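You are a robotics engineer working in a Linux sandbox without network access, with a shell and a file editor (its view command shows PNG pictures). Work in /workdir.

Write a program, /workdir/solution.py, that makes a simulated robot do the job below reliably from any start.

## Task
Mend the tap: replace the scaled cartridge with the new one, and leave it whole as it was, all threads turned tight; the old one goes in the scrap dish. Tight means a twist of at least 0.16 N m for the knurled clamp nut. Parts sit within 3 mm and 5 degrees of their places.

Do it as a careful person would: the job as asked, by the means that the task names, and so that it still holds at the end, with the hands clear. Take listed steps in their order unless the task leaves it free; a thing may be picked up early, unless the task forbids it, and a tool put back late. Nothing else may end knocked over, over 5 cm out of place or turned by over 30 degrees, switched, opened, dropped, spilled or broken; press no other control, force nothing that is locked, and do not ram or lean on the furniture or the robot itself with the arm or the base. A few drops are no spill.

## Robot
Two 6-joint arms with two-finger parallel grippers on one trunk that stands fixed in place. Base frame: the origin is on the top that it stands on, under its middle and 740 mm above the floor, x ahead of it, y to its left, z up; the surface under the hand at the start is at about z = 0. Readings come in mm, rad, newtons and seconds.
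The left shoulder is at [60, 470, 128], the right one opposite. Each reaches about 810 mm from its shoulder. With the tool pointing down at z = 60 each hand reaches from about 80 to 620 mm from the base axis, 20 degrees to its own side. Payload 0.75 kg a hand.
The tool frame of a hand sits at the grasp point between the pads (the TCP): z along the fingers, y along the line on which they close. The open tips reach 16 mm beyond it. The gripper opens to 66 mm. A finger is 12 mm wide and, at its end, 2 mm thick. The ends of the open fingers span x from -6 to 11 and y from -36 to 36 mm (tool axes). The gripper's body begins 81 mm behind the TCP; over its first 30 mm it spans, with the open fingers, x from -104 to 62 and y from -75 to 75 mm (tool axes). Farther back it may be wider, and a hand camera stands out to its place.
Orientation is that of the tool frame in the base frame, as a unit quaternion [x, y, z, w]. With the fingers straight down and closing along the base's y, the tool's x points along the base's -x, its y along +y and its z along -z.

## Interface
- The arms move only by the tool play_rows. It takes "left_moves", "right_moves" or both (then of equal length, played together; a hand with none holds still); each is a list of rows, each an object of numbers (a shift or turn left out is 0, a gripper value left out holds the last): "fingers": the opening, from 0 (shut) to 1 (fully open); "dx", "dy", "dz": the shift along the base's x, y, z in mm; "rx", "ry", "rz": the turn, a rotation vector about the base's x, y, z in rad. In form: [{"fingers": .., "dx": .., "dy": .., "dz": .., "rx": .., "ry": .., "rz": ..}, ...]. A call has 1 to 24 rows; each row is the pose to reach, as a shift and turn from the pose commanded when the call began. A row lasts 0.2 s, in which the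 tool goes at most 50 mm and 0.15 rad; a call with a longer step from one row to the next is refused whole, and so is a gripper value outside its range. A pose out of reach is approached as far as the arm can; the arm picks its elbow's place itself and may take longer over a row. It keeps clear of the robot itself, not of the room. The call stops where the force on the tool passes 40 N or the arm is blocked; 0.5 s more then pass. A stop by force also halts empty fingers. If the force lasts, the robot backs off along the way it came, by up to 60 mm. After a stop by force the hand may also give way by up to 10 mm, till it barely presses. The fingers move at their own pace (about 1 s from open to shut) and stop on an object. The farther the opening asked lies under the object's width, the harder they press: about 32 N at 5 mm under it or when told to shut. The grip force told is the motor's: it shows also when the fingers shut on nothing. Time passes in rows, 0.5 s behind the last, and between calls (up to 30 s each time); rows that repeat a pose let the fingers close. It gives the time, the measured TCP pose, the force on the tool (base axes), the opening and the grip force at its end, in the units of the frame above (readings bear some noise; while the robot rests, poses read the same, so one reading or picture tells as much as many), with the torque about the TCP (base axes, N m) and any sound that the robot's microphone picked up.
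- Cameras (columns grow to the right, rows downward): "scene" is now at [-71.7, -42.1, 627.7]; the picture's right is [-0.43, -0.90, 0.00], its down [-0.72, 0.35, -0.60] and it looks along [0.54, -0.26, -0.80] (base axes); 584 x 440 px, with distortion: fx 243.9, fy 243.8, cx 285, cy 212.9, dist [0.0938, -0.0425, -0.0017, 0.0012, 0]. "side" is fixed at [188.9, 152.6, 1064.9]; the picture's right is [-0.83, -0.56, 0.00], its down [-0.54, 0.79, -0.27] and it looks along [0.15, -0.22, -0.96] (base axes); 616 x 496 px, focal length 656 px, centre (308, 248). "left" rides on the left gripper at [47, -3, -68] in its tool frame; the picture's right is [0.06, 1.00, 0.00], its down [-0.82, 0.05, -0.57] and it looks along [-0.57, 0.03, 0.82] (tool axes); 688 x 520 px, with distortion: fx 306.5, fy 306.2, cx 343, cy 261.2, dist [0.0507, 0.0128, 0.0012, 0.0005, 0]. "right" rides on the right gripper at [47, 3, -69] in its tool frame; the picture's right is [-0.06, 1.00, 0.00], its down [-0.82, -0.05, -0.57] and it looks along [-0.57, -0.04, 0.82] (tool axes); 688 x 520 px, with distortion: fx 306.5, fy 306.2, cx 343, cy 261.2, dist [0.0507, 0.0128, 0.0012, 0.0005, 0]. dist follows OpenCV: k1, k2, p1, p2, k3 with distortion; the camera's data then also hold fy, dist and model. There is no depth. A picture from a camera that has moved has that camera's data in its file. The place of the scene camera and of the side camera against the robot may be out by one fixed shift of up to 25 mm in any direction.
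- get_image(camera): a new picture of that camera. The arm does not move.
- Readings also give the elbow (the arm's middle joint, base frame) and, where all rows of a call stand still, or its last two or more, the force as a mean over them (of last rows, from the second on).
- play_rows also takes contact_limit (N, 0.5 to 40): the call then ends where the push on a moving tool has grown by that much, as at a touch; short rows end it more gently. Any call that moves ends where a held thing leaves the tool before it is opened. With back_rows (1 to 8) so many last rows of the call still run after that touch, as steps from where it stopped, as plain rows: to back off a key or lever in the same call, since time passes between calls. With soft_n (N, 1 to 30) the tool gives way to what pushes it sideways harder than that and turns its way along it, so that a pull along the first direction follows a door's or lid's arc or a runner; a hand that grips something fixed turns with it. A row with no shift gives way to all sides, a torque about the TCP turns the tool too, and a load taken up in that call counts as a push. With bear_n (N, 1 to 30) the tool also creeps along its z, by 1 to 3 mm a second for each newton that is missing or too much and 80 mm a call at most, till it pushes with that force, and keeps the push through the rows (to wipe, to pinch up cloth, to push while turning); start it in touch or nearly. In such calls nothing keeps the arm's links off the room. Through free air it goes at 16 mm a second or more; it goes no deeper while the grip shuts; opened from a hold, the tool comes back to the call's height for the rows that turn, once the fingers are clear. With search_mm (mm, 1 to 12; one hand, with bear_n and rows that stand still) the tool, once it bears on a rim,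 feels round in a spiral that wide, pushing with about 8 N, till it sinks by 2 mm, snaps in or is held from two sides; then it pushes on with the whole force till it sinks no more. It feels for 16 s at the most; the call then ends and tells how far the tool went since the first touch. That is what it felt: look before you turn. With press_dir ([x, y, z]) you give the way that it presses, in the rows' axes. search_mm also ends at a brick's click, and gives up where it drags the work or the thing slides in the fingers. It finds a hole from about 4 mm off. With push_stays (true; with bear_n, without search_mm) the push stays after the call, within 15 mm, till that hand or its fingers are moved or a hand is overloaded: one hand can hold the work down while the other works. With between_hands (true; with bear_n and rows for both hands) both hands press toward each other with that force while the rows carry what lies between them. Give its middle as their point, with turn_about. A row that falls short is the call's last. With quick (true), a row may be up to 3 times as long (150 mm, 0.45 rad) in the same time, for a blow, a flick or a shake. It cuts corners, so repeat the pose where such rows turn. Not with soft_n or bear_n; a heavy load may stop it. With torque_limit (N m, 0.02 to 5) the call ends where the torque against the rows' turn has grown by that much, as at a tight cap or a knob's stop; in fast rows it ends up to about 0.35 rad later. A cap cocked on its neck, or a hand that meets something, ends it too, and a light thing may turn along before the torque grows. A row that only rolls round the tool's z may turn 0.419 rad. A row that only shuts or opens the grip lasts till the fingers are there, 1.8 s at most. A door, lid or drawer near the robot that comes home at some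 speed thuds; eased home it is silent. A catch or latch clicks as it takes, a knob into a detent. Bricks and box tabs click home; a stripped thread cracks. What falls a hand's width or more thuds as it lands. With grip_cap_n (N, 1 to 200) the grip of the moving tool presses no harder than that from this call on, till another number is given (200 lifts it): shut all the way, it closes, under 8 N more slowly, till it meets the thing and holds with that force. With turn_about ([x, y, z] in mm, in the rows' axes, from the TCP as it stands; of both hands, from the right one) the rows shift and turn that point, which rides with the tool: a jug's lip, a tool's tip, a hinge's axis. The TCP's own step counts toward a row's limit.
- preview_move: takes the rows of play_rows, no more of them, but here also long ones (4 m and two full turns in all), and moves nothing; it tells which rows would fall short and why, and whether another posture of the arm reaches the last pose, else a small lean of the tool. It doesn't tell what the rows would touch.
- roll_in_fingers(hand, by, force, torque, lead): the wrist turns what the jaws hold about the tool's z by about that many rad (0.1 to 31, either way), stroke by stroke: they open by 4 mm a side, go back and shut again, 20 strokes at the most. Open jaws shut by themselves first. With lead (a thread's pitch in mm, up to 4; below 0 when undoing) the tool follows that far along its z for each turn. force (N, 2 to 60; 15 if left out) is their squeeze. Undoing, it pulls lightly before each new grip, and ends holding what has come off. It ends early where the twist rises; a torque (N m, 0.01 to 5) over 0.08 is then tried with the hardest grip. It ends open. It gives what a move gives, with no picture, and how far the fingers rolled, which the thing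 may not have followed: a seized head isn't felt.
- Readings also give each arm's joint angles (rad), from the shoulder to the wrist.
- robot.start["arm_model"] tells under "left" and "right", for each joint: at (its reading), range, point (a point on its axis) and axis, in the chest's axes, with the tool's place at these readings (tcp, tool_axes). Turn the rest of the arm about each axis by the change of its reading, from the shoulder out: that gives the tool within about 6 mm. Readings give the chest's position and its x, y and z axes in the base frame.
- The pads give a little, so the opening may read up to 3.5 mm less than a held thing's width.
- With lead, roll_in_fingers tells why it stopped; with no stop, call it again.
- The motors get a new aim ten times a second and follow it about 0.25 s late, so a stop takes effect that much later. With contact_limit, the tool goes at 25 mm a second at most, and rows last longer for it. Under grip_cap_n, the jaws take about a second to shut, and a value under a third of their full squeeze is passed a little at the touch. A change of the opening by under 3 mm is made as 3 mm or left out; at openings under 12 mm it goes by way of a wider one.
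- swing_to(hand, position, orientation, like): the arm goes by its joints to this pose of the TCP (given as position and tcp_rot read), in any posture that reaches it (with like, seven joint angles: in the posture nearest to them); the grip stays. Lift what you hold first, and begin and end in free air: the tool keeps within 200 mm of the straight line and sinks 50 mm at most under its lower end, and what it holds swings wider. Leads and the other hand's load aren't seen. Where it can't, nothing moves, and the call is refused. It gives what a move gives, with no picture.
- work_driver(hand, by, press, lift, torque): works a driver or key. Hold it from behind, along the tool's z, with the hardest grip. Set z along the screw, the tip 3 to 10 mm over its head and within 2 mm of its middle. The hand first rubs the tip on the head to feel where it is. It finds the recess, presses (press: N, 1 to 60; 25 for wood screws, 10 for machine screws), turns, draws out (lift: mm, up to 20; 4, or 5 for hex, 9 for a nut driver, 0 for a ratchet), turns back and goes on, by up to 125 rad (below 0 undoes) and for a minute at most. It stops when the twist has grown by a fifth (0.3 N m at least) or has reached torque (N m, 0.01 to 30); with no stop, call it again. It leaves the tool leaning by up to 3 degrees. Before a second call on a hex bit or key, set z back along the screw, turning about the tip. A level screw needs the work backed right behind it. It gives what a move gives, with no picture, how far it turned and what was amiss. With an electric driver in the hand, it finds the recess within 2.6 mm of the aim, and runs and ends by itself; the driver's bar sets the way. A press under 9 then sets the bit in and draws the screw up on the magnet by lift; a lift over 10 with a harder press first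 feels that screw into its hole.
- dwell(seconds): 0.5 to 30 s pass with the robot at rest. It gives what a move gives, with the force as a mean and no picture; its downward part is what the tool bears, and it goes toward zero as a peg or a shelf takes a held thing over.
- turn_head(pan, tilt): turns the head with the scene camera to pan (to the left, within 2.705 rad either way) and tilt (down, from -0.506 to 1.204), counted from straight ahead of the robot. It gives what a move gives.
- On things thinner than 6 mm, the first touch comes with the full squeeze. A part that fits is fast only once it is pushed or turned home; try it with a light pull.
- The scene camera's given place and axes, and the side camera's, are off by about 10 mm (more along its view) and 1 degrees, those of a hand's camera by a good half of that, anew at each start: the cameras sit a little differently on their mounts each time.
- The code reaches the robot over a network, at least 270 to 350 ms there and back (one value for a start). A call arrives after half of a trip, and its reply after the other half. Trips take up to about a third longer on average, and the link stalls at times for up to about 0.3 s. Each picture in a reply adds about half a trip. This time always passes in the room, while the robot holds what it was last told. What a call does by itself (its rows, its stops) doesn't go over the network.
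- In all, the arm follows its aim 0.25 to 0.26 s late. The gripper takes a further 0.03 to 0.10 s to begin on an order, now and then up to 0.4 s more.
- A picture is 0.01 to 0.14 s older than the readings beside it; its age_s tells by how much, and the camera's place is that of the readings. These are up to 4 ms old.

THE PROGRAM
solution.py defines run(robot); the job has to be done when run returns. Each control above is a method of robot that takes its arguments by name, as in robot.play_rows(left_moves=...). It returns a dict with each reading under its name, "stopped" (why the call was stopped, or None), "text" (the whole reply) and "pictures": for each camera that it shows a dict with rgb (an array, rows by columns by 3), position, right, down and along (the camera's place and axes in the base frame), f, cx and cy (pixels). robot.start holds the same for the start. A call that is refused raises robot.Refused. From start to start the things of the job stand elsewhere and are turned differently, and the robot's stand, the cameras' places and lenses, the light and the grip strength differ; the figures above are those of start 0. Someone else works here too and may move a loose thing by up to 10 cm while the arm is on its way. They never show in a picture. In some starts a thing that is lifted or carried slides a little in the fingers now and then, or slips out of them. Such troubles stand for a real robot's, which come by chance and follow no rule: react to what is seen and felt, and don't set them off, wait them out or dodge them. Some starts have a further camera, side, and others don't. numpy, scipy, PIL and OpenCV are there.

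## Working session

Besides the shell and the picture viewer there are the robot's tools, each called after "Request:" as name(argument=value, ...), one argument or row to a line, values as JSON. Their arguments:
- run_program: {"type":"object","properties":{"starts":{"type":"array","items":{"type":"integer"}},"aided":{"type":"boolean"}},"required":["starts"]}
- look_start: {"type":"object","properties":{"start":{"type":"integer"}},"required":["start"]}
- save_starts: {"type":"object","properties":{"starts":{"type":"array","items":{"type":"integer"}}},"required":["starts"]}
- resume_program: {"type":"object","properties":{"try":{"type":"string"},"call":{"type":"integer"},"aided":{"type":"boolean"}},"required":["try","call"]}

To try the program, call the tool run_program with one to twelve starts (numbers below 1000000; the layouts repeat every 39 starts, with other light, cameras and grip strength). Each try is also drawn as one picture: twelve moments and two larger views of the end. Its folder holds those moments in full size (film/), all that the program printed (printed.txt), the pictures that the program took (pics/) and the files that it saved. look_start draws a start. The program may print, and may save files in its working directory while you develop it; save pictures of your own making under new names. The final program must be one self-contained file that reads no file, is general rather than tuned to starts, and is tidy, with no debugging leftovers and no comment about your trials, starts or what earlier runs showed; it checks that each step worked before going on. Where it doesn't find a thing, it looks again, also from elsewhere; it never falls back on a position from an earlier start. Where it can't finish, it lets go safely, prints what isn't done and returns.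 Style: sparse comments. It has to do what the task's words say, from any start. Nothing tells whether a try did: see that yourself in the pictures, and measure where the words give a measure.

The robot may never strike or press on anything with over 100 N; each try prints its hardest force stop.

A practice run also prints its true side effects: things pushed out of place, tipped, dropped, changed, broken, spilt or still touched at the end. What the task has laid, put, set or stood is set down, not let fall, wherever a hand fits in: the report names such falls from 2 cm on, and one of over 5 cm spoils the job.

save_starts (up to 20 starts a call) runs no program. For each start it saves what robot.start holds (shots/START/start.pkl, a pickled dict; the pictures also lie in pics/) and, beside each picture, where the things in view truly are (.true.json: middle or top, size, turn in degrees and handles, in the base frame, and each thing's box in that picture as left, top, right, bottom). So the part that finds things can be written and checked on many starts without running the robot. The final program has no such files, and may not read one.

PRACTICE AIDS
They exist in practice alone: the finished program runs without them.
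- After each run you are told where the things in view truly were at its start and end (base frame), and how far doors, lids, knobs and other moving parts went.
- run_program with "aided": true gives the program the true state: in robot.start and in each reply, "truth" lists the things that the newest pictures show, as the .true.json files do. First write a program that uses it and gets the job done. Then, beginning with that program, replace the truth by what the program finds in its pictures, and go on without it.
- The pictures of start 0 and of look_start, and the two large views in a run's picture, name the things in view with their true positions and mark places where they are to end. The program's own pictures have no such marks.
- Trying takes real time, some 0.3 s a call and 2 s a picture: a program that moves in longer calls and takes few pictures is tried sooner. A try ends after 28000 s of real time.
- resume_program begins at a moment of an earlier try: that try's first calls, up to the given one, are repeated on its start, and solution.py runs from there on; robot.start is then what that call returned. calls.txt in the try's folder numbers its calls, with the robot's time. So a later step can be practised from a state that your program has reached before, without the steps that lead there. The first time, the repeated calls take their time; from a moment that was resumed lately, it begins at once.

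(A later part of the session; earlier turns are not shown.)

```bash
cd /workdir; cat src/e_job.py
```

```text
TILTS = np.radians([0, 4, 8, 12, 16, 21, 27])
ALONG_X, ALONG_Y, ALONG_Z, ABOUT_X, ABOUT_Y = np.eye(6)[:5]
ROCKING = [0.18 * ABOUT_X, 0.18 * ABOUT_Y]
CLEAR_HEIGHT = 80.0
NEAR, FAR = 8.0, 60.0
LEAST_COLOUR = 0.45


class Bench:
    """Knows where things stand, looks at them, and moves the hands between them."""

    def __init__(self, robot):
        self.robot = robot
        self.arms = [Arm(robot, side) for side in ("left", "right")]
        self.survey = Survey()
        self.parts = make_parts()
        self.body, self.lever, self.shroud, self.ring, self.nut, self.collar, self.old, self.new, self.dish = self.parts
        for part in self.parts[:7]:
            part.put_on_tap()
        self.facing_known = False
        self.arm = self.held = self.in_hand = self.around = None

    def where(self, part):
        if part is self.held:
            return self.arm.pose @ self.in_hand
        return self.survey.tap @ part.pose if part.on_tap else part.pose

    def standing(self, without=None):
        return [(part, self.where(part)) for part in self.parts if part is not without and part.pose is not None]

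    def stack_top(self, without=None):
        return max(p.pose[2, 3] + p.height for p in self.parts if p.on_tap and p not in (without, self.held))

    def on_axis(self, part, height):
        """The part's pose at a height over the tap, in line with what it has to pass."""
        guide = (self.new if self.new.on_tap and part in (self.collar, self.ring, self.lever) else self.body).pose
        return self.survey.tap @ flat(*(guide[:2, 3] + guide[:2, 2] * (min(height, part.entry) - guide[2, 3])), 0, height)

    def posts(self, without=None, column=True):
        posts = [POLE, placed(self.survey.tap, PLATE_POSTS)]
        if not self.facing_known:
            posts.append(placed(self.survey.plate, [(0, 0, 125, 200)]))
        for part, pose in self.standing(without):
            if part is not self.held and (column or not part.on_tap or part is self.body):
                posts.append(placed(pose, part.posts if column or not part.on_tap else part.posts[2:]))
        return np.vstack(posts)

    def home(self, arm):
        return frame(arm.shoulder + (240, 0, 200), downward(0.0))

    def use(self, arm):
        if self.arm not in (arm, None):
            self.travel(self.home(self.arm))
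        self.arm = arm

    def travel(self, pose, opening=None):
        arm = self.arm
        if not arm.in_step:
            dbg("   resync", arm.sag * 1e3)
            arm.swing(shifted(arm.tool(arm.reading), 5 * UP))
        points = hand_points(max(arm.width, opening or 0))
        if self.held:
            points = np.vstack([points, load_points(self.held, self.in_hand)])
        arm.follow(route(arm, pose, points, self.posts(), self.survey.board), opening)

    def picture(self, arm=None):
        camera = arm.side if arm else "scene"
        return Picture(self.robot.get_image(camera=camera)["pictures"][camera], arm)

    def take_in(self, picture, things=("board", "plate"), search=False):
        """Updates the survey; if the tap is in view but not where it was, it is sought. True if it is seen."""
        survey, first = self.survey, 0
        x, cov = survey.x, survey.cov
        blockers = self.standing if self.facing_known else list
        for doubt in [FAR] if search else [0, NEAR, FAR]:
            survey.x, survey.cov = x.copy(), cov.copy()
            survey.doubt_tap(0 if search else doubt)
            guess = {"plate": survey.search_plate(picture)[1]} if doubt == FAR else None
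            agree, shown = survey.update(picture, things, guess, blockers)["plate"]
            dbg("   look" if doubt == 0 else "   search", agree, shown, survey.tap[:2, 3], np.degrees(heading(survey.tap[:3, 0])), survey.x[survey.SWAY] * 1e3)
            if not doubt:
                if shown < 24 or agree > 0.45 * shown:
                    return shown >= 15 and agree > 0.45 * shown
                first = agree
            elif agree > max(20 + doubt / 6, first + 12, 0.55 * shown):
                return True
        survey.x, survey.cov = x, cov
        survey.doubt_tap(2.0)
        survey.place(picture)
        return False

    def look(self):
        """Takes a picture with the hand at work, and keeps track of the things in it."""
        self.survey.doubt_tap(1.0)
        picture = self.picture(self.arm)
        self.take_in(picture)
        for part, pose in self.standing(self.held):
            if not part.on_tap and (part.lost or self.is_gone(part, picture)):
                part.lost = True
                self.find(part, [picture], pose[:3, 3])
        return picture

    def is_gone(self, part, picture):
        """Whether the picture shows bare board where the part should be."""
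        bare, shown = part.colour_match(picture, part.pose, [(radius, z, "green") for radius, z, _ in part.faces])
        return bare > 0.8 and shown > 0.8

    def viewpoints(self, arm, centre, count):
        """Poses that show a place in postures as different as can be."""
        rng, n = np.random.default_rng(1), 1500
        outward = heading(centre - arm.shoulder)
        lean = outward + rng.normal(0, 0.7, n)
        axes = turn(2, lean) @ turn(1, -rng.uniform(0, 0.6, n)) @ downward(outward - lean + rng.uniform(-1.9, 1.9, n))
        sight = unit(np.c_[rng.uniform(-0.4, -0.22, n), rng.uniform(-0.2, 0.2, n), np.ones(n)])
        sight = sight * rng.uniform(240, 370, (n, 1)) + arm.given_mount[:3, 3]
        poses = frame(centre - (axes @ sight[..., None])[..., 0], axes)
        q = arm.joints(poses)
        room = clearance(arm, q, hand_points(FULL_OPEN), self.posts(), self.survey.board)
        good = np.flatnonzero((arm.spare(q) > 0.2) & (room > 35) & (poses[:, 2, 3] > 130))
        if len(good) < count:
            return []
        chosen = [good[np.argmax(np.minimum(room[good], 75) - 30 * np.abs(q[good, 5]))]]
        while len(chosen) < count:
            apart = norm((q[good, None] - q[chosen]) * (2, 1.5, 1, 1.5, 1.5, 0.6)).min(1)
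            chosen.append(good[apart.argmax()])
        return poses[chosen[:1] + sorted(chosen[1:], key=lambda i: q[i, 5])]

    def overview(self):
        """Finds board and tap with the head camera."""
        survey = self.survey
        for pan, tilt in ((0.0, 0.95), (0.3, 1.05), (-0.3, 0.85)):
            self.robot.turn_head(pan=pan, tilt=tilt)
            picture = self.picture()
            survey.place(picture)
            board = picture.find_rectangle(BOARD_HALF, BOARD_TOP, "green", np.radians(np.arange(-30, 31, 2)))[1]
            plate = survey.search_plate(picture)[1]
            survey.x[Survey.BOARD], survey.x[Survey.PLATE] = board, plate
            if survey.update(picture, guess={"board": board, "plate": plate})["plate"][0] >= 35:
                return picture
            survey.__init__()
        raise Trouble("the tap was not found")

    def calibrate(self):
        """Looks at tap and board from many sides, to learn where the hands and the things truly are."""
        for arm in self.arms:
            arm.swing(self.home(arm))
        pictures, everything = [self.overview()], ("board", "plate", "fingers")
        for arm in sorted(self.arms, key=lambda a: -norm(a.shoulder - self.survey.tap[:3, 3])):
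            self.use(arm)
            seen = 0
            for pose in self.viewpoints(arm, self.survey.plate[:3, 3] + PLATE_TOP * UP, 8):
                self.travel(pose)
                picture = self.picture(arm)
                if self.take_in(picture, everything, search=seen < 2):
                    pictures.append(picture)
                    seen += 1
                if seen == 3 and not self.facing_known:
                    self.find_facing(pictures[-3:])
            if seen < 4:
                raise Trouble("the " + arm.side + " hand's camera did not find the tap")
        self.survey.cov = np.diag(Survey.DOUBT**2)
        for picture in pictures:
            self.take_in(picture, everything if picture.arm else everything[:2])
        dbg("calib", np.degrees(self.survey.x[:6]), self.survey.x[6:9], np.degrees(self.survey.x[12:18]), self.survey.x[18:21])
        for picture in pictures:
            self.survey.place(picture)
        for part in (self.dish, self.new):
            if not self.find(part, pictures):
                self.seek(part, self.survey.board[:3, 3])
        return True

    def find_facing(self, pictures):
        """The plate looks the same from both ends; the column stands nearer to one."""
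        scores = []
        for _ in range(2):
            self.survey.x[Survey.PLATE][2] += np.pi
            for picture in pictures:
                self.survey.place(picture)
            scores.append(sum(part.fit(picture, self.where(part), [3 * ALONG_X, 3 * ALONG_Y], first=5)[1]
                              for picture in pictures for part in (self.lever, self.shroud)))
        dbg("facing", np.array(scores))
        self.survey.x[Survey.PLATE][2] += np.pi * (scores[0] > scores[1])
        self.facing_known = True

    def measure(self, part, picture, pose, ways, pivot=None, first=9):
        """The part's pose near the given one, and a score that is zero if it isn't there."""
        start = pose
        pose, outline = part.fit(picture, pose, ways, pivot, first, self.standing(part))
        colour = part.colour_match(picture, pose)[0]
        spin = lever_turn(picture, pose) if part is self.lever else 0.0
        dbg("   measure", part.name, "outline", outline, "colour", colour, (pose - start)[:3, 3], "tilt", np.degrees(pose[:2, 2]), "spin", np.degrees(spin), "at", pose[:3, 3])
        if outline < part.least or colour < LEAST_COLOUR:
            return pose, 0.0
        return pose @ flat(0, 0, spin), outline

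    def confirm(self, part, picture, across=7.0, height=0.0):
        """Whether a standing part is seen about where it should be; notes its place."""
        pose, ways = self.where(part), [across * ALONG_X, across * ALONG_Y]
        if part.on_tap and part in (self.old, self.new):
            pose, ways = self.on_axis(part, pose[2, 3]), ROCKING
        pose, score = self.measure(part, picture, pose, ways + [height * ALONG_Z] * (height > 0))
        if score:
            part.pose = np.linalg.inv(self.survey.tap) @ pose if part.on_tap else pose
        return score > 0

    def expect(self, part, picture, across=7.0, height=0.0):
        part.lost = not self.confirm(part, picture, across, height)
        if part.lost:
            raise Mishap("the " + part.name + " isn't where it should be")

    def unexplained(self, picture, *ignored):
        """The picture without the things whose places are known."""
        shapes = [apply(self.survey.plate, box(PLATE_HALF, BOARD_TOP, PLATE_TOP))]
        for part, pose in self.standing():
            if part not in ignored and not part.lost:
                shapes += [apply(pose, box(DISH_HALF, 0, 18))] if part is self.dish else part.shapes(pose, 2.0)
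        return picture.without(shapes)

    def stands_free(self, part, picture, pose):
        """Whether most of the part is in view, and bare board shows round its outline."""
        uv = picture.project(self.board_points(2.0))
        near = picture.without(part.shapes(pose)).shows(uv) & ~picture.without(part.shapes(pose, 6.0)).shows(uv)
        dbg("   free", near.sum(), (sample(picture.likeness("green"), uv) * near).sum(), part.colour_match(picture, pose)[1])
        return (part.colour_match(picture, pose)[1] > 0.7
                and (sample(picture.likeness("green"), uv) * near).sum() > 0.8 * max(near.sum(), 70))

    def board_points(self, step, border=0.0):
        local = grid(*[np.arange(border - half, half - border + 1, step) for half in BOARD_HALF], [BOARD_TOP])
        return apply(self.survey.board, local.reshape(-1, 3))

    def find(self, part, pictures, near=None):
        """Searches pictures for a loose part standing on the board."""
        if part is self.dish:
            return self.find_dish(pictures)
        places, pictures = self.board_points(3.0, 5.0), [self.unexplained(picture, part) for picture in pictures]
        if near is not None:
            places = places[norm(places - near) < 150]
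        if len(pictures) == 1:
            places = places[unit(pictures[0].camera[:3, 3] - places)[:, 2] > 0.68]
        scores = part.search(pictures, places)
        yaw = heading((self.survey.tap if part.pose is None else part.pose)[:3, 0])
        for _ in range(4):
            if scores.max(initial=0) < 0.3:
                break
            close = norm(places - places[scores.argmax()]) < part.radius
            pose = flat(*places[close & (scores > 0.93 * scores.max())].mean(0)[:2], yaw, BOARD_TOP)
            dbg("  find", part.name, scores.max(), pose[:2, 3])
            sure = len(pictures) > 1
            if not sure:
                pose, score = self.measure(part, pictures[0], pose, [7 * ALONG_X, 7 * ALONG_Y])
                sure = score > part.least + 0.09 and self.stands_free(part, pictures[0], pose)
            if sure:
                part.on_tap, part.pose, part.lost = False, pose, False
                return True
            scores[close] = 0
        return False

    def find_dish(self, pictures):
        found = [picture.find_rectangle(DISH_HALF, 26, "red", np.radians(np.arange(0, 90, 6))) for picture in pictures]
        best = np.argmax([score for score, _ in found])
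        pose = flat(*found[best][1], BOARD_TOP)
        seen = found[best][0] > 0.22 and self.dish.colour_match(pictures[best], pose)[0] > LEAST_COLOUR
        dbg("  find dish", found[best], self.dish.colour_match(pictures[best], pose))
        if seen:
            self.dish.pose, self.dish.lost = pose, False
        return seen

    def find_on_tap(self, part, picture):
        pose, score = self.measure(part, picture, self.on_axis(part, part.seat + 7), [5 * ALONG_X, 5 * ALONG_Y, 10 * ALONG_Z], first=11)
        if score:
            part.on_tap, part.pose, part.lost = True, np.linalg.inv(self.survey.tap) @ pose, False
        return score > 0

    def locate(self, part):
        """Finds a part again, if it is lost."""
        if part.lost:
            near, picture = self.where(part)[:3, 3] * (1, 1, 0), self.look()
            at_tap = part.edges and norm(near - self.survey.tap[:3, 3]) < 60
            if part.lost and not (at_tap and self.find_on_tap(part, picture)):
                self.seek(part, near + BOARD_TOP * UP, at_tap)

    def seek(self, part, near, at_tap=False):
        """Looks for a part from several sides, first near a place, then all over the board."""
        centres = [near] + list(apply(self.survey.board, [(0, y, BOARD_TOP) for y in (-220, 0, 220)]))
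        for centre in centres:
            self.use(min(self.arms, key=lambda arm: norm(arm.shoulder - centre)))
            for pose in self.viewpoints(self.arm, centre, 3):
                self.travel(pose, FULL_OPEN)
                picture = self.look()
                if at_tap and self.find_on_tap(part, picture) or self.find(part, [picture]):
                    return
        raise Trouble("the " + part.name + " was not found")

    def look_in_hand(self):
        """Measures how the held part sits between the fingers."""
        picture, part, tool = self.look(), self.held, self.arm.pose
        x, y, z = np.c_[tool[:3, :3].T, np.zeros((3, 3))]
        pitch, best = np.roll(y, 3), 0.0
        # A turn in the fingers is believed only where it fits clearly better.
        for ways in ([4 * x, y, 4 * z], [4 * x, y, 4 * z, 0.1 * pitch], [10 * x, 10 * z, 0.3 * pitch]):
            pose, score = self.measure(part, picture, self.where(part), ways, self.arm.tips, 7)
            if score > best + 0.015 + 0.25 / part.height:
                best, self.in_hand = score, np.linalg.inv(tool) @ pose
        dbg("   in hand", self.in_hand[:3, 3], np.degrees(self.in_hand[:2, 2]), "width", self.arm.width)
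        tru(part)
        if not best:
            raise Mishap("the " + part.name + " isn't seen between the fingers")
        return picture
```

```bash
cd /workdir; cat src/f_job.py
```

```text
THREAD_LENGTH, THREAD_TURN = 4.6, 19.0
STROKE = 5.6
SNUG, TIGHT = 0.2, 0.36
FIRM, FIRMEST = 25.0, 30.0
NUT_GRIP = np.array([1.5, 0.0, TIP])


class Job(Bench):
    """Takes the tap apart and builds it up again."""

    wound = 0.0

    def clear_height(self, part, on_tap):
        """The height at which fingertips, or a held part, pass over the part's place."""
        return max(self.stack_top(part), self.rest(part) + part.height) + 10 if on_tap else CLEAR_HEIGHT + 13

    def rest(self, part):
        """The height at which a part comes to rest when it is put on."""
        return part.seat + THREAD_LENGTH * (part is self.nut)

    def lifts(self, part, on_tap):
        """How far above its grasp the hand must be to leave the place, empty and loaded."""
        foot = part.seat if on_tap else BOARD_TOP
        return (self.clear_height(part, on_tap) - foot - part.tip,
                self.stack_top(part) + 10 - foot if on_tap else CLEAR_HEIGHT)

    def opening(self, part):
        return min(FULL_OPEN, 2 * part.radius + 18)

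    def workable(self, arm, part, poses, on_tap, yaw, tilt, room):
        """Whether the hand has reach and room to grip the part at these poses, and to rise from there."""
        grasp = grasp_pose(part, poses, yaw, tilt)
        q = arm.joints(np.stack([grasp, shifted(grasp, max(self.lifts(part, on_tap)) * UP)]))
        good = (arm.spare(q) > room / 120).all(0)
        posts, points = self.posts(part, column=not on_tap), hand_points(self.opening(part))
        good[good] = (clearance(arm, q[:, good], points, posts, self.survey.board) > room).all(0)
        if len(part.limb):
            fingers = apply(np.linalg.inv(poses) @ grasp, points[points[:, 2] > -30])
            good &= (norm(fingers[..., None, :2] - part.posts[2:, :2]) - part.limb[:, 1]).min((-1, -2)) > 0.4 * room
        return good

    def plan(self, part, targets, costs, onto_tap=False, arms=None, steep=False, room=12.0):
        """The cheapest hand, grasp and target with which a part can be carried, or None."""
        source, best = self.where(part), None
        tilts = TILTS[TILTS < 0.3] if (part.on_tap or onto_tap) and not steep else TILTS
        for arm in arms or self.arms:
            outward = heading(source[:3, 3] - arm.shoulder)
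            swing, tilt = grid(np.radians(np.arange(-150, 151, 15)), tilts).reshape(-1, 2).T
            good = self.workable(arm, part, source, part.on_tap, outward + swing, tilt, room)
            yaw, tilt = outward + swing[good], tilt[good]
            cost = 250 * tilt + 10 * swing[good]**2 + 15 * (arm is not self.arm)
            if len(part.limb):
                cost += 20 * np.cos(yaw - heading(source[:3, 0]))
            total = cost[:, None] + costs + 0.2 * np.maximum(norm(targets[:, :3, 3] - arm.shoulder) - 480, 0)
            order = np.argsort(total, axis=None)
            for batch in np.array_split(order, len(order) // 400 + 1):
                i, j = np.unravel_index(batch, total.shape)
                spin = heading(targets[j, :3, 0]) - heading(source[:3, 0])
                good = self.workable(arm, part, targets[j], onto_tap, yaw[i] + spin, tilt[i], room)
                if good.any():
                    i, j = i[good][0], j[good][0]
                    if best is None or total[i, j] < best[0]:
                        best = total[i, j], arm, yaw[i], tilt[i], targets[j]
                    break
        return best and best[1:]

    def gaps(self, part, spots):
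        """The room between the part, standing at each spot, and the other things."""
        own, posts = apply(spots, part.posts[:, :3] * (1, 1, 0))[..., :2], self.posts(part)
        return (norm(own[:, :, None] - posts[:, :2]) - posts[:, 2] - part.posts[:, 2, None]).min((1, 2))

    def free_spots(self, part):
        """Places on the board where a part can stand, and what speaks against each."""
        spots = frame(self.board_points(15.0, 40.0), turn(2, heading(self.survey.tap[:3, 0])))
        gap = self.gaps(part, spots)
        costs = 0.1 * norm(spots[:, :2, 3] - self.survey.tap[:2, 3]) + 1.5 * np.maximum(65 - gap, 0)
        if part is not self.new and not self.new.on_tap:
            own = apply(spots, part.posts[:, :3] * (1, 1, 0))[..., :2]
            costs += 1.5 * np.maximum(130 - norm(own - self.new.pose[:2, 3]).min(1), 0)
        return spots[gap > 22], costs[gap > 22]

    def plan_relay(self, part, target):
        """A plan that brings the part to where the hand nearer to the target can take it over."""
        giver, taker = sorted(self.arms, key=lambda arm: -norm(arm.shoulder - target[:3, 3]))
        spots, costs = self.free_spots(part)
        far = norm(spots[:, :3, 3] - taker.shoulder)
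        nearer = far < min(620, norm(self.where(part)[:3, 3] - taker.shoulder) - 30 + 1e3 * part.on_tap)
        return self.plan(part, spots[nearer], (costs + 0.6 * np.maximum(far - 460, 0))[nearer], arms=[giver])

    def still_there(self, part, across):
        """Looks at a part that is about to be gripped, and returns its pose."""
        was = self.where(part)
        self.expect(part, self.look(), across)
        tru(part)
        now = self.where(part)
        if norm((now - was)[:3, 3]) > across + 5 or norm((now - was)[:2, 0]) > 0.15:
            raise Mishap("the " + part.name + " has been moved")
        return now

    def approach(self, part, arm, yaw, tilt):
        """Brings the open fingers round a part."""
        self.use(arm)
        above = self.lifts(part, part.on_tap)[0] * UP
        self.travel(shifted(grasp_pose(part, self.where(part), yaw, tilt), above), self.opening(part))
        now = self.still_there(part, 7.0)
        if not self.workable(arm, part, now[None], part.on_tap, np.array([yaw]), np.array([tilt]), 3.0):
            raise Mishap("there is no room to grip the " + part.name)
        grasp, height = grasp_pose(part, now, yaw, tilt), min(3.0, 0.2 * part.height)
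        arm.settle(shifted(grasp, above), PAD, 3.0, 9.0)
        self.around = part
        arm.settle(shifted(grasp, 1.5 * UP), PAD, 2.0, 3.0)
        arm.settle(grasp_pose(part, self.still_there(part, 4.0), yaw, tilt), PAD, 1.2, height)

    def take(self, part, arm, yaw, tilt):
        self.approach(part, arm, yaw, tilt)
        above = shifted(arm.pose, self.lifts(part, part.on_tap)[1] * UP)
        arm.grip(0, 25 if part.height < 10 else 200)
        dbg("   grip", arm.width, arm.squeeze)
        if not -5 < arm.width - 2 * part.radius < 2:
            raise Mishap("the fingers missed the " + part.name)
        self.held, self.in_hand = part, np.linalg.inv(arm.pose) @ self.where(part)
        self.in_hand[1, 3] = 0
        if part.on_tap:
            self.pull_off(part)
        arm.slide(above, 7.0)
        part.on_tap, self.around = False, None
        self.look_in_hand()

    def pull_off(self, part):
        for _, force in self.arm.drive(1, 8.0):
            if force > (10 if part is self.nut else FIRMEST):
                break
            if self.where(part)[2, 3] > min(part.entry, part.seat + 18):
                return
        raise Mishap("the " + part.name + " won't come off")

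    def holding_at(self, pose):
        return pose @ np.linalg.inv(self.in_hand)

    def hover(self, pose, across, height):
        """Brings the held part to a pose in free air."""
        self.arm.settle(self.holding_at(pose), self.in_hand[:3, 3], across, height)

    def let_go(self, on_tap, height):
        """Leaves the held part standing at a height."""
        part, pose = self.held, self.where(self.held)
        pose = flat(*pose[:2, 3], heading(pose[:3, 0]), height)
        part.on_tap, part.pose = on_tap, np.linalg.inv(self.survey.tap) @ pose if on_tap else pose
        self.held, self.around = None, part
        self.withdraw()

    def withdraw(self):
        """Opens the fingers and rises clear of the part that they are round."""
        arm, part = self.arm, self.around
        arm.relax()
        arm.grip(self.opening(part))
        rise = self.clear_height(part, part.on_tap) - arm.tips[2]
        arm.slide(shifted(arm.pose, max(rise, 0) * UP))
        self.around = None

    def set_down(self, spot):
        part = self.held
        self.hover(shifted(spot, 3.5 * UP), 3.0, 3.0)
        for lag, _ in self.arm.drive(-1, 3.0):
            gap = self.where(part)[2, 3] - spot[2, 3]
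            if lag > 2.8 + 6 * (gap > 2.5) or gap < -8:
                break
        dbg("   down at", self.where(part)[:3, 3])
        self.let_go(False, spot[2, 3])
        self.expect(part, self.look())
        tru(part)

    def can_stand(self, spots, room):
        """Whether the held part can be set down at the spots."""
        tool = self.holding_at(spots)
        yaw, tilt = heading(-tool[:, :3, 0]), np.arcsin(-tool[:, 2, 0])
        return self.workable(self.arm, self.held, spots, False, yaw, tilt, room) & (self.gaps(self.held, spots) > room)

    def park(self, spot):
        self.travel(self.holding_at(shifted(spot, CLEAR_HEIGHT * UP)))
        self.look_in_hand()
        if not self.can_stand(spot[None], 3.0):
            raise Mishap("the place for the " + self.held.name + " is taken")
        self.set_down(spot)

    def dish_spot(self):
        return frame(self.dish.pose[:3, 3] * (1, 1, 0) + DISH_FLOOR * UP, self.where(self.old)[:3, :3])

    def dish_filled(self, picture):
        """Whether the old cartridge shows in the dish, be it standing or lying."""
        span, picture = np.arange(-40, 41, 2.0), self.unexplained(picture, self.old, self.dish)
        uv = picture.project(apply(self.dish.pose, grid(span, span, [20]).reshape(-1, 3)))
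        dbg("   dish", 4 * (sample(picture.likeness("tan"), uv) * picture.shows(uv)).sum())
        return 4 * (sample(picture.likeness("tan"), uv) * picture.shows(uv)).sum() > 500

    def scrap(self, spot):
        self.travel(self.holding_at(shifted(spot, CLEAR_HEIGHT * UP)))
        self.dish.lost = not self.find_dish([self.look_in_hand()])
        if self.dish.lost:
            raise Mishap("the scrap dish isn't seen")
        if norm(self.dish_spot()[:3, 3] - spot[:3, 3]) > 20:
            raise Mishap("the scrap dish has been moved")
        self.set_down(frame(self.dish_spot()[:3, 3], spot[:3, :3]))

    def push_on(self, part, aim):
        """Lowers the held part onto the tap; False if it lands on a rim."""
        arm, sliding = self.arm, 0.0
        for _, force in arm.drive(-1, 8.0 if part is self.shroud else 4.0, apply(self.holding_at(aim), [PAD])[0]):
            height = self.where(part)[2, 3]
            if height > part.entry - 2.5:
                if force > 7:
                    return False
            elif force > FIRM or height < part.seat - 3 or "snap" in arm.heard:
                break
            elif part is self.shroud or part.ledge and height > self.rest(part) + (3.5 if part.snaps else 1.2):
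                sliding = max(force, 0.0)
            elif force > min(sliding + 5, 18):
                break
        return True

    def fit_on(self, _):
        arm, part = self.arm, self.held
        above = self.holding_at(self.on_axis(part, self.stack_top() + 10))
        self.travel(above)
        self.look_in_hand()
        self.hover(self.on_axis(part, self.stack_top() + 10), 2.0, 6.0)
        arm.heard = ""
        for aside in np.vstack([np.zeros((2, 3)), circle(1.0, 0, 5), circle(2.0, 0, 8)]):
            if self.where(part)[2, 3] > part.entry + 20:
                self.hover(self.on_axis(part, part.entry + 10), 1.5, 4.0)
                self.look_in_hand()
            aim = shifted(self.on_axis(part, part.entry + 4), aside)
            self.hover(aim, 0.4, 2.5)
            if self.push_on(part, aim):
                self.let_go(True, max(self.where(part)[2, 3], self.rest(part)))
                return self.check_seat(part)
            arm.relax()
            arm.slide(shifted(arm.pose, (part.entry + 12 - self.where(part)[2, 3]) * UP))
            self.look_in_hand()
        if self.new.on_tap:
            self.free_hand()
            self.travel(above)
            self.find_stem(self.look())
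        raise Mishap("the " + part.name + " won't go on")

    def check_seat(self, part):
        """Makes sure that a part sits in its place, pushing it down if it isn't home."""
        for pushes in range(3):
            picture = self.look()
            self.expect(part, picture, 4.0, 8.0)
            tru(part, self.body, self.new)
            proud = part.pose[2, 3] - part.radius * norm(part.pose[:2, 2]) - self.rest(part)
            home = "snap" in self.arm.heard if part.snaps else proud < 1.8 + 0.7 * pushes
            turned = part is self.lever and abs(heading(part.pose[:3, 0])) > 0.06
            if home or turned or not part.push or pushes == 2:
                break
            self.push_down(part)
        if turned or proud > (2.5 if part.snaps else 3.2):
            raise Mishap("the " + part.name + " isn't in its place")
        part.pose = flat(*part.pose[:2, 3], 0, self.rest(part))
        self.confirm(part, picture, 2.0)
        if part is not self.lever:
            self.find_stem(picture)

    def push_down(self, part):
        """Pushes a part to its seat with the fingertips."""
        arm, (radius, height) = self.arm, part.ledge
        axes, self.around = arm.pose[:3, :3], part
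        arm.grip(2 * radius - 1)
        arm.settle(frame(apply(self.where(part), [(height + 6) * UP])[0] - axes @ PAD, axes), PAD, 0.5, 2.5)
        for _, force in arm.drive(-1, aim=self.on_axis(part, part.seat + height)[:3, 3]):
            if force > part.push or arm.tips[2] < part.seat + height - 4 or "snap" in arm.heard:
                break
        arm.relax()
        arm.slide(shifted(arm.pose, 6 * UP))
        part.pose[2, 3] = (part.pose[2, 3] + part.seat) / 2
        self.withdraw()

    def find_stem(self, picture):
        """Notes how the new cartridge leans, since the parts above it go over its stem."""
        ways = np.array(ROCKING) * (0.22 if self.nut.on_tap else 1)
        pose, score = self.new.fit(picture, self.on_axis(self.new, self.new.seat), ways, others=self.standing(self.new))
        dbg("   stem", score, np.degrees(pose[:2, 2]))
        if score > self.new.least:
            self.new.pose = np.linalg.inv(self.survey.tap) @ pose

    def options(self, part, deliver):
        """Plans for a part, best first, each with what is to be done at its end."""
        aside = partial(self.plan, part, *self.free_spots(part))
        if deliver != self.park:
            target = self.dish_spot() if deliver == self.scrap else self.on_axis(part, part.seat)
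            direct = partial(self.plan, part, target[None], np.zeros(1), deliver == self.fit_on)
            yield direct(), deliver
            yield self.plan_relay(part, target), self.park
            yield direct(steep=True), deliver
        yield aside(), self.park
        yield aside(steep=True), self.park
        yield aside(steep=True, room=4.0), self.park

    def carry(self, part, deliver):
        """One go at bringing a part to the board, the dish or the tap. False if it only got part of the way."""
        for plan, finish in self.options(part, deliver):
            if plan:
                arm, yaw, tilt, target = plan
                dbg(" plan", part.name, finish.__name__, arm.side, np.degrees([yaw, tilt]), target[:3, 3])
                self.take(part, arm, yaw, tilt)
                finish(target)
                return finish == deliver
        raise Trouble("no hand can carry the " + part.name)

    @contextmanager
    def at_nut(self):
        """Has the open fingers round the nut meanwhile."""
        arm = min(self.arms, key=lambda arm: norm(arm.shoulder - self.survey.tap[:3, 3]))
        yaw = np.full(len(TILTS), heading(self.survey.tap[:3, 3] - arm.shoulder))
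        tilt = TILTS[self.workable(arm, self.nut, self.where(self.nut), True, yaw, TILTS, 12.0).argmax()]
        self.approach(self.nut, arm, yaw[0], tilt)
        way_in = arm.pose
        try:
            yield arm
        finally:
            self.release_nut(0.0)
            arm.slide(way_in)
            self.withdraw()

    def release_nut(self, roll):
        arm = self.arm
        if arm.width < 2 * self.nut.radius + 8:
            arm.relax()
            arm.grip(self.opening(self.nut))
        arm.roll(roll - arm.sense * arm.reading[5])

    def grip_nut(self, roll, force):
        """Rolls the open hand to the start of a stroke, looks at the nut and grips it upright."""
        arm, nut = self.arm, self.nut

        def centre(across):
            axes = downward(heading(-arm.pose[:3, 0]))
            arm.settle(frame(self.survey.tap[:3, 3] + (nut.seat + nut.tip + 2) * UP - axes @ NUT_GRIP, axes), NUT_GRIP, across, 4.0)

        if arm.width > 2 * nut.radius + 8:
            centre(2.5)
        self.release_nut(roll)
        self.expect(nut, self.look(), 3.0, 3.0)
        tru(nut, self.body)
        centre(0.7)
        arm.grip(0, force)
        dbg("   grip", arm.width, arm.squeeze, arm.moment)
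        if abs(arm.width - 2 * nut.radius + 1) > 3:
            raise Mishap("the fingers missed the clamp nut")

    def unscrew(self):
        with self.at_nut() as arm:
            for _ in range(4):
                self.grip_nut(STROKE / 2, 200)
                arm.roll(-STROKE)
                dbg("   stroke", arm.moment, arm.force, arm.width, arm.pose[:3, 3])
        self.nut.pose[2, 3], self.wound = self.rest(self.nut), 0.0

    def twist(self, angle, steps):
        """Turns the nut clockwise, step by step, and yields the torque."""
        for _ in range(steps):
            self.arm.roll(angle)
            self.wound += angle
            dbg("   turn", self.arm.sense * self.arm.reading[5], self.arm.moment, self.arm.force, self.arm.width, self.arm.pose[:3, 3])
            yield self.arm.moment[2]

    def tighten(self):
        self.arm.grip(0)
        torques = []
        for torque in self.twist(0.03, 10):
            torques.append(torque)
            if sum(torques[-2:]) >= 2 * TIGHT:
                return True
        return np.mean(torques[-4:]) > 0.8 * TIGHT

    def screw(self):
        """Runs the nut down with a light grip and tightens it with a hard one. True if it is tight and fully down."""
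        tight = False
        with self.at_nut() as arm:
            for _ in range(7):
                self.grip_nut(-STROKE / 2, 18)
                next(arm.drive(-1, 3.0))
                far = self.wound + STROKE < 0.9 * THREAD_TURN and self.nut.pose[2, 3] > self.nut.seat + 1.5
                steps = 3 if far else 20
                tight = any(torque > SNUG for torque in self.twist(STROKE / steps, steps)) and self.tighten()
                if tight:
                    break
        picture = self.look()
        self.expect(self.nut, picture, 3.0, 5.0)
        tru(self.nut, self.body, self.new)
        if not tight or self.nut.pose[2, 3] > self.nut.seat + 2:
            return False
        self.nut.pose[2, 3] = self.nut.seat
        self.find_stem(picture)
        return True

    def take_off(self, part):
        self.locate(part)
        if part is self.nut and part.on_tap:
            self.unscrew()
        return not part.on_tap or self.carry(part, self.park)

    def discard(self, part):
        self.locate(self.dish)
        if part.lost and not part.on_tap and self.dish_filled(self.look()):
            part.pose, part.lost = self.dish_spot(), False
        self.locate(part)
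        return norm((self.where(part) - self.dish.pose)[:2, 3]) < 30 or self.carry(part, self.scrap)

    def put_on(self, part):
        self.locate(part)
        if part is not self.nut:
            return self.carry(part, self.fit_on)
        if part.on_tap or self.carry(part, self.fit_on):
            if self.screw():
                return True
            self.take_off(part)
        return False

    def free_hand(self):
        """Leaves whatever is held in a safe place, and rises clear."""
        arm, part = self.arm, self.held
        if part:
            arm.play([arm.command] * 5)
            pose = self.where(part)
            on_tap = norm((pose - self.survey.tap)[:2, 3]) < 15 and pose[2, 3] < part.entry - 1
            if on_tap or arm.width < 2 * part.radius - 8:
                part.lost = True
                return self.let_go(on_tap, max(pose[2, 3], part.seat) if on_tap else BOARD_TOP)
            part.on_tap = False
            spots, costs = self.free_spots(part)
            costs = costs + 0.3 * norm(spots[:, :3, 3] - pose[:3, 3]) + 1e3 * ~self.can_stand(spots, 10.0)
            self.travel(self.holding_at(shifted(spots[costs.argmin()], CLEAR_HEIGHT * UP)))
            self.set_down(spots[costs.argmin()])
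        elif self.around:
            self.withdraw()

    def persist(self, step):
        for _ in range(10):
            try:
                self.free_hand()
                if step():
                    return
            except (Mishap, self.robot.Refused) as mishap:
                print("Trying again:", mishap)
        raise Trouble("it failed too often")

    def retire(self):
        self.use(None)
        return True

    def steps(self):
        stack = [self.collar, self.nut, self.ring, self.shroud, self.lever]
        return ([("find the things", self.calibrate)]
                + [("take off the " + part.name, partial(self.take_off, part)) for part in stack[::-1]]
                + [("put the old cartridge in the scrap dish", partial(self.discard, self.old))]
                + [("fit the " + part.name, partial(self.put_on, part)) for part in [self.new] + stack]
                + [("take the hands away", self.retire)])


def run(robot):
    job = Job(robot)
    steps = job.steps()
    for i, (_, step) in enumerate(steps):
        try:
            job.persist(step)
        except Trouble as trouble:
            print("Stopped:", trouble)
            print("Not done:", "; ".join(words for words, _ in steps[i:-1]))
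            with suppress(Trouble):
                job.persist(job.retire)
            return
```

```bash
cd /workdir; cat src/b_see.py
```

```text
BOARD_TOP = 8.0
BOARD_HALF = np.array([165.0, 340.0])
BOARD_COLOUR = np.array([96.0, 120.0, 103.0], np.float32)
PLATE_TOP = 21.7
PLATE_HALF = np.array([74.8, 59.8])
DISH_HALF = np.array([55.0, 55.0])
AXIS_ON_PLATE = -20.0
# Outline of a finger as its camera sees it: tool x, distance from the pad, tool z.
FINGER = np.array([[22, 80, -30], [22, 30, -30], [16.9, 26.2, -30], [9.2, 0.1, 16], [-0.8, 0, 15.6], [-24.4, 6.6, -50]])


def greenness(rgb):
    return rgb[..., 1] - (rgb[..., 0] + rgb[..., 2]) / 2


def sample(image, uv):
    shape = uv.shape[:-1]
    uv = uv.reshape(-1, 2).astype(np.float32)
    rows = np.resize(uv, (len(uv) // 4096 + 1, min(4096, len(uv) + 1), 2))
    values = cv2.remap(image, rows, None, cv2.INTER_LINEAR, borderMode=cv2.BORDER_REPLICATE)
    return values.reshape((-1,) + image.shape[2:])[:len(uv)].reshape(shape + image.shape[2:])


def grid(*axes):
    return np.stack(np.meshgrid(*axes, indexing="ij"), -1)


class Picture:
    """A picture in colours scaled to those of the board, with the camera's model."""

    def __init__(self, shot, arm=None):
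        self.shot, self.arm, self.colours = shot, arm, {}
        if arm:
            self.reading, self.width = arm.reading, arm.width
        rgb = cv2.GaussianBlur(shot["rgb"].astype(np.float32), (0, 0), 0.8)
        some = rgb[::4, ::4].reshape(-1, 3)
        level = some.mean(1)
        board = some[(level > 45) & (greenness(some) > 0.11 * level) & (np.abs(some[:, 2] / (some[:, 1] + 1) - 0.78) < 0.22)]
        self.rgb = rgb * BOARD_COLOUR / np.median(board, 0) if len(board) > 200 else rgb
        self.green = greenness(self.rgb)
        self.grey = self.rgb.mean(2)
        self.root = np.sqrt(self.rgb + 10)
        self.glare = np.clip((rgb.min(2) - 170) / 40, 0, 1)
        self.free = np.ones(self.grey.shape, np.float32)
        self.camera = camera_pose(shot)

    def project(self, points, camera=None):
        camera = self.camera if camera is None else camera
        p = (points - camera[:3, 3]) @ camera[:3, :3]
        depth = np.maximum(p[..., 2], 1.0)
        x, y = p[..., 0] / depth, p[..., 1] / depth
        k1, k2, p1, p2, k3 = self.shot["dist"]
        r = np.minimum(x * x + y * y, 3.0)
        a = 1 + r * (k1 + r * (k2 + r * k3))
        return np.stack([self.shot["f"] * (x * a + 2 * p1 * x * y + p2 * (r + 2 * x * x)) + self.shot["cx"],
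                         self.shot["fy"] * (y * a + p1 * (r + 2 * y * y) + 2 * p2 * x * y) + self.shot["cy"]], -1)

    def likeness(self, colour):
        """How much each pixel is of a colour, from 0 to 1."""
        if colour not in self.colours:
            r, g, b = np.moveaxis(self.rgb, -1, 0) / (self.grey + 8)
            green = np.minimum(g - (r + b) / 2 - 0.05, g - r) / 0.06
            amount = {"green": green, "not green": 1 - green,
                      "white": np.minimum(1 - green, np.minimum((self.grey - 55) / 20, (0.45 - np.abs(r - b)) / 0.15)),
                      "tan": np.minimum(np.minimum(r - b - 0.08, r - g + 0.02), 0.35 - r + g) / 0.06,
                      "red": np.minimum(r - g - 0.3, 0.35 - g + b) / 0.2,
                      "brass": np.maximum(np.minimum(g - b - 0.25, r - g + 0.15) / 0.2, 0.8 * self.glare),
                      "blue": (b - np.maximum(r, g) - 0.08) / 0.15}[colour]
            self.colours[colour] = np.clip(amount, 0, 1).astype(np.float32)
        return self.colours[colour]

    def shows(self, uv):
        return sample(self.free, uv) > 0.5

    def mask_fingers(self, mount):
        free = np.zeros(self.grey.shape, np.uint8)
        free[3:-3, 3:-3] = 1
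        if self.arm:
            for side in (-1, 1):
                corners = finger_outline(self.width, side)
                line = np.concatenate([np.linspace(a, b, 8) for a, b in zip(corners, corners[1:])])
                uv = np.clip(self.project(line, mount), -2000, 2000)
                uv = np.r_[uv, [[uv[-1, 0], 2000], [side * 2000, 2000], [side * 2000, uv[0, 1]]]].astype(np.int32)
                cv2.fillPoly(free, [uv], 0)
                cv2.polylines(free, [uv], True, 0, 5)
        self.free = free.astype(np.float32)

    def without(self, shapes):
        """A copy in which some convex shapes count as out of view."""
        rest = copy(self)
        rest.free = self.free.copy()
        for points in shapes:
            hull = cv2.convexHull(np.clip(self.project(points), -3000, 3000).astype(np.int32))
            cv2.fillConvexPoly(rest.free, hull, 0)
            cv2.polylines(rest.free, [hull], True, 0, 7)
        return rest

    def normals(self, points, outward, along, camera):
        """Pixels of edge points, and the edge's normals in the picture."""
        uv = self.project(points, camera)
        normal = unit(self.project(points + 0.2 * along, camera) - uv)[:, ::-1] * (1, -1)
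        side = np.sign(((self.project(points + 0.2 * outward, camera) - uv) * normal).sum(1))
        return uv, normal * side[:, None]

    def find_edges(self, channel, uv, normal, reach, least):
        """The strongest rise of a channel along each normal, and the grey before and behind it."""
        steps = np.arange(-np.ceil(reach.max()) - 3, np.ceil(reach.max()) + 3.1, 0.5)
        line = uv[:, None] + normal[:, None] * steps[:, None]
        along = normal[:, None, ::-1] * (1, -1)
        profile = np.mean([sample(channel, line + along * k) for k in range(-2, 3)], 0)
        rise, steps = profile[:, 6:] - profile[:, :-6], steps[3:-3]
        best = np.where(np.abs(steps) <= reach[:, None], rise, -np.inf).argmax(1)
        a, b, c = (rise[np.arange(len(uv)), best + k] for k in (-1, 0, 1))
        found = uv + normal * (steps[best] + 0.25 * np.clip((a - c) / np.minimum(a - 2 * b + c, -1e-6), -2, 2))[:, None]
        good = (b > least) & (b >= a) & (b >= c)
        return found, good, sample(self.grey, found - 2.5 * normal), sample(self.grey, found + 2.5 * normal)

    def find_rectangle(self, half, height, colour, yaws):
        """Searches the work top for a green, red or dark rectangle. Returns a score, and its place and yaw."""
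        step = 3.0
        spots = grid(np.arange(60, 660, step), np.arange(-560, 560, step), [height])[:, :, 0]
        uv = self.project(spots)
        rgb = sample(self.rgb, uv)
        level = rgb.mean(-1) + 5
        green = np.clip(greenness(rgb) / level / 0.08 - 1, -1, 1)
        plain = (np.ptp(rgb, axis=-1) < 0.45 * level) & (level < 135)
        alike = {"green": green, "dark": np.where((green < 0) & ~plain, 0.1, -green),
                 "red": 1.5 * sample(self.likeness("red"), uv) - 0.5}[colour]
        alike = (alike * self.shows(uv)).astype(np.float32)
        span = np.arange(-np.ceil(norm(half) / step) - 6, np.ceil(norm(half) / step) + 7) * step
        best = (-1.0, None)
        for yaw in yaws:
            inside = (half - np.abs(grid(span, span) @ turn(2, yaw)[:2, :2])).min(-1)
            kernel = np.clip(inside / step, -1, 1) * (np.abs(inside) < 15)
            score = cv2.filter2D(alike, -1, (kernel / np.abs(kernel).sum()).astype(np.float32),
                                 borderType=cv2.BORDER_CONSTANT)
            if score.max() > best[0]:
                best = score.max(), np.r_[spots.reshape(-1, 3)[score.argmax(), :2], yaw]
        return best


def in_sight(points, picture, blockers, margin=-0.15):
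    shown = np.ones(len(points), bool)
    for part, pose in blockers:
        back = np.linalg.inv(pose)
        shown &= ~part.hides(apply(back, points), apply(back, picture.camera[None, :3, 3])[0], margin)
    return shown


def finger_outline(width, side):
    return (FINGER + (0, width / 2, 0)) * (1, side, 1)


def rectangle_outline(half, top, eye, count):
    """Points, outward and edge directions of the outline of a slab on the board, seen from eye."""
    points, outward = [], []
    for out in np.array([(1, 0), (0, 1), (-1, 0), (0, -1)]):
        line = half * (out + np.linspace(-0.96, 0.96, count)[:, None] * out[::-1])
        points.append(np.c_[line, np.full(count, BOARD_TOP if (eye[:2] - half * out) @ out > 0 else top)])
        outward += [np.r_[out, 0]] * count
    return np.vstack(points), np.array(outward), np.cross(UP, outward)


class Survey:
    """Kalman filter of the joints' offsets, the cameras' mounts and the places of board and tap."""

    OFFSET = {"left": slice(0, 6), "right": slice(12, 18)}
    MOUNT = {"left": slice(6, 12), "right": slice(18, 24)}
    HEAD, BOARD, PLATE, SWAY = slice(24, 30), slice(30, 33), slice(33, 36), slice(36, 42)
    HAND_DOUBT = [0.025] * 6 + [7.0] * 3 + [0.007] * 3
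    DOUBT = np.array(HAND_DOUBT * 2 + [20.0] * 3 + [0.02] * 3 + [60.0, 60.0, 0.3] * 2 + [8e-4] * 6)

    def __init__(self):
        self.x = np.zeros(len(self.DOUBT))
        self.cov = np.diag(self.DOUBT**2)

    @property
    def board(self):
        return flat(*self.x[self.BOARD])

    @property
    def plate(self):
        return flat(*self.x[self.PLATE])

    @property
    def tap(self):
        return self.plate @ flat(AXIS_ON_PLATE, 0, 0)

    def doubt_tap(self, mm):
        self.cov[self.PLATE, self.PLATE] += np.diag([mm, mm, mm / 100])**2

    def mount(self, arm, x=None):
        return nudged(arm.given_mount, (self.x if x is None else x)[self.MOUNT[arm.side]])

    def cameras(self, picture, x):
        """The camera's pose in the base, and in the frames of the things it is checked on."""
        arm = picture.arm
        if arm:
            mount = self.mount(arm, x)
            camera = arm.tool(picture.reading + x[self.OFFSET[arm.side]] + x[self.SWAY]) @ mount
        else:
            mount = camera = nudged(camera_pose(picture.shot), x[self.HEAD])
        return {"base": camera, "fingers": mount, "board": np.linalg.inv(flat(*x[self.BOARD])) @ camera,
                "plate": np.linalg.inv(flat(*x[self.PLATE])) @ camera}

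    def place(self, picture):
        cameras = self.cameras(picture, self.x)
        picture.camera = cameras["base"]
        picture.mask_fingers(cameras["fingers"])
        if picture.arm:
            picture.arm.offset = self.x[self.OFFSET[picture.arm.side]] + self.x[self.SWAY]
        return cameras

    def outline(self, picture, thing, camera):
        if thing == "board":
            points, outward, along = rectangle_outline(BOARD_HALF, BOARD_TOP, camera[:3, 3], 40)
            return points, -outward, along
        if thing == "plate":
            return rectangle_outline(PLATE_HALF, PLATE_TOP, camera[:3, 3], 25)
        points, outward, along = [], [], []
        for side in (-1, 1):
            corners = finger_outline(picture.width, side)
            for i, first, last, out in ((2, 0.7, 0.95, (1, 0, 0)), (3, 0.2, 0.8, (0, -side, 0)), (4, 0.08, 0.55, (0, -side, 0))):
                way = corners[i + 1] - corners[i]
                points += list(corners[i] + np.linspace(first, last, 6)[:, None] * way)
                outward += [out] * 6
                along += [unit(way)] * 6
        return np.array(points), np.array(outward, float), np.array(along)

    def misses(self, picture, marks):
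        """How far the marked points lie from where they are seen, and how that changes with the state."""
        def at(x):
            cameras = self.cameras(picture, x)
            return np.concatenate([((picture.project(points, cameras[thing]) - uv) * normal).sum(1)
                                   for thing, (points, uv, normal) in marks.items()])
        miss, steps = at(self.x), 1e-3 * self.DOUBT
        return miss, np.array([at(self.x + step) - miss for step in np.diag(steps)]).T / steps

    def correct(self, picture, marks, prior, noise):
        mean, cov = prior
        for _ in range(3):
            miss, jac = self.misses(picture, marks)
            weight = 1 / (noise**2 + 2 * miss**2)
            known = np.linalg.inv(cov)
            self.cov = np.linalg.inv(known + jac.T @ (weight[:, None] * jac))
            self.x = self.x - self.cov @ (jac.T @ (weight * miss) + known @ (self.x - mean))

    def marks(self, picture, things, least_reach, blockers):
        """Edges found near where the things' outlines should be, and the share of each that agrees."""
        cameras, marks, shares = self.place(picture), {}, {}
        for thing in things:
            points, outward, along = self.outline(picture, thing, cameras[thing])
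            uv, normal = picture.normals(points, outward, along, cameras[thing])
            jac = self.misses(picture, {thing: (points, uv, normal)})[1]
            reach = np.clip(3 * np.sqrt(((jac @ self.cov) * jac).sum(1)), least_reach, 25)
            if thing == "fingers":
                found, good, before, _ = picture.find_edges(np.minimum(picture.grey, 95), uv, normal, reach, 14)
                shown, good = np.ones(len(uv), bool), good & (before < 70)
            else:
                found, good, before, behind = picture.find_edges(picture.green, uv, normal, reach, 4)
                shown = picture.shows(uv) & picture.shows(found)
                shown &= in_sight(apply(picture.camera @ np.linalg.inv(cameras[thing]), points), picture, blockers(), 1.5)
                good &= shown & ((thing == "plate") | (before > 0.9 * behind))
            marks[thing] = points[good], found[good], normal[good]
            shares[thing] = (good & (norm(found - uv) < 1.5)).sum(), shown.sum()
        return marks, shares

    def update(self, picture, things=("board", "plate"), guess=None, blockers=list):
        """Takes in a picture. Returns how many outline points of each thing agree, of how many in view."""
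        self.x[self.SWAY] = self.cov[self.SWAY] = self.cov[:, self.SWAY] = 0
        self.cov[self.SWAY, self.SWAY] = np.diag(self.DOUBT[self.SWAY]**2)
        prior = self.x.copy(), self.cov.copy()
        if guess:
            self.place(picture)
            marks = {}
            for thing, pose in guess.items():
                camera = np.linalg.inv(flat(*pose)) @ picture.camera
                points, outward, along = self.outline(picture, thing, camera)
                marks[thing] = (points, *picture.normals(points, outward, along, camera))
            self.correct(picture, marks, prior, 25.0)
        for least_reach, noise in ((6, 6.0), (4, 3.0), (3, 1.5), (2.5, 1.0)):
            self.correct(picture, self.marks(picture, things, least_reach, blockers)[0], prior, noise)
        return self.marks(picture, things, 2.5, blockers)[1]

    def search_plate(self, picture):
        self.place(picture)
        yaws = self.x[self.PLATE][2] + np.radians(np.arange(-90, 90, 4))
        return picture.find_rectangle(PLATE_HALF, (BOARD_TOP + PLATE_TOP) / 2, "dark", yaws)
```

```bash
cd /workdir; cat dev/s.sh; ls runs | tail -12; ls runs/027_start111 | head -40; cat dev/ed.py; cat dev/v.py
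```

```text
#!/bin/bash
for d in "$@"; do for f in /workdir/runs/$d*/dbg.txt; do echo "### $f"; grep -e "Trying" -e STOP -e Stopped -e "Not done" -e Traceback -e Error -e "^real" -e resync -e " search" $f | cut -c1-110 | uniq -c | head -${N:-14}; done; done
023_start42
023_start67
024_start67
025_start44
025_start59
025_start78
026_start59
027_start103
027_start111
027_start112
027_start47
027_start62
calls.txt
ck00_0.pkl
ck01_38.pkl
ck02_60.pkl
ck03_84.pkl
ck04_107.pkl
ck04_167.pkl
ck05_234.pkl
ck06_260.pkl
ck07_290.pkl
ck08_323.pkl
ck09_357.pkl
ck09_397.pkl
ck09_409.pkl
ck09_421.pkl
ck09_433.pkl
dbg.txt
film
film.png
log.pkl.00
log.pkl.01
log.pkl.02
pics
printed.txt
solution.py
def edit(p,*pairs):
    p='/workdir/src/'+p if '/' not in p else p
    s=open(p).read()
    for a,b in pairs:
        assert s.count(a)==1,(a,s.count(a)); s=s.replace(a,b)
    open(p,'w').write(s)
def between(p,a,b,new):
    p='/workdir/src/'+p if '/' not in p else p
    s=open(p).read();i=s.index(a);j=s.index(b,i+1) if b else len(s)
    open(p,'w').write(s[:i]+new+s[j:])
from lib import *
# v.py run cols scale crop|- pictures...
G=Log(sys.argv[1]);cols=int(sys.argv[2]);sc=float(sys.argv[3]);ims=[]
for k in sys.argv[5:]:
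    raw=k[-1]=='r';k=int(k.strip('r'))
    j,p=G.get(k)
    if raw: im=cv2.resize(p.shot['rgb'][...,::-1],None,fx=max(sc,1),fy=max(sc,1),interpolation=cv2.INTER_CUBIC)
    else:
        j.survey.update(p,blockers=j.standing);im=overlay(j,p,max(sc,1))
    if sys.argv[4]!='-':
        a,b,c,d=(np.array(sys.argv[4].split(','),float)*max(sc,1)).astype(int);im=im[b:d,a:c].copy()
    cv2.putText(im,str(k),(3,22),0,.8,(0,255,255),2);ims.append(im)
tile(ims,cols,scale=min(sc,1))
```

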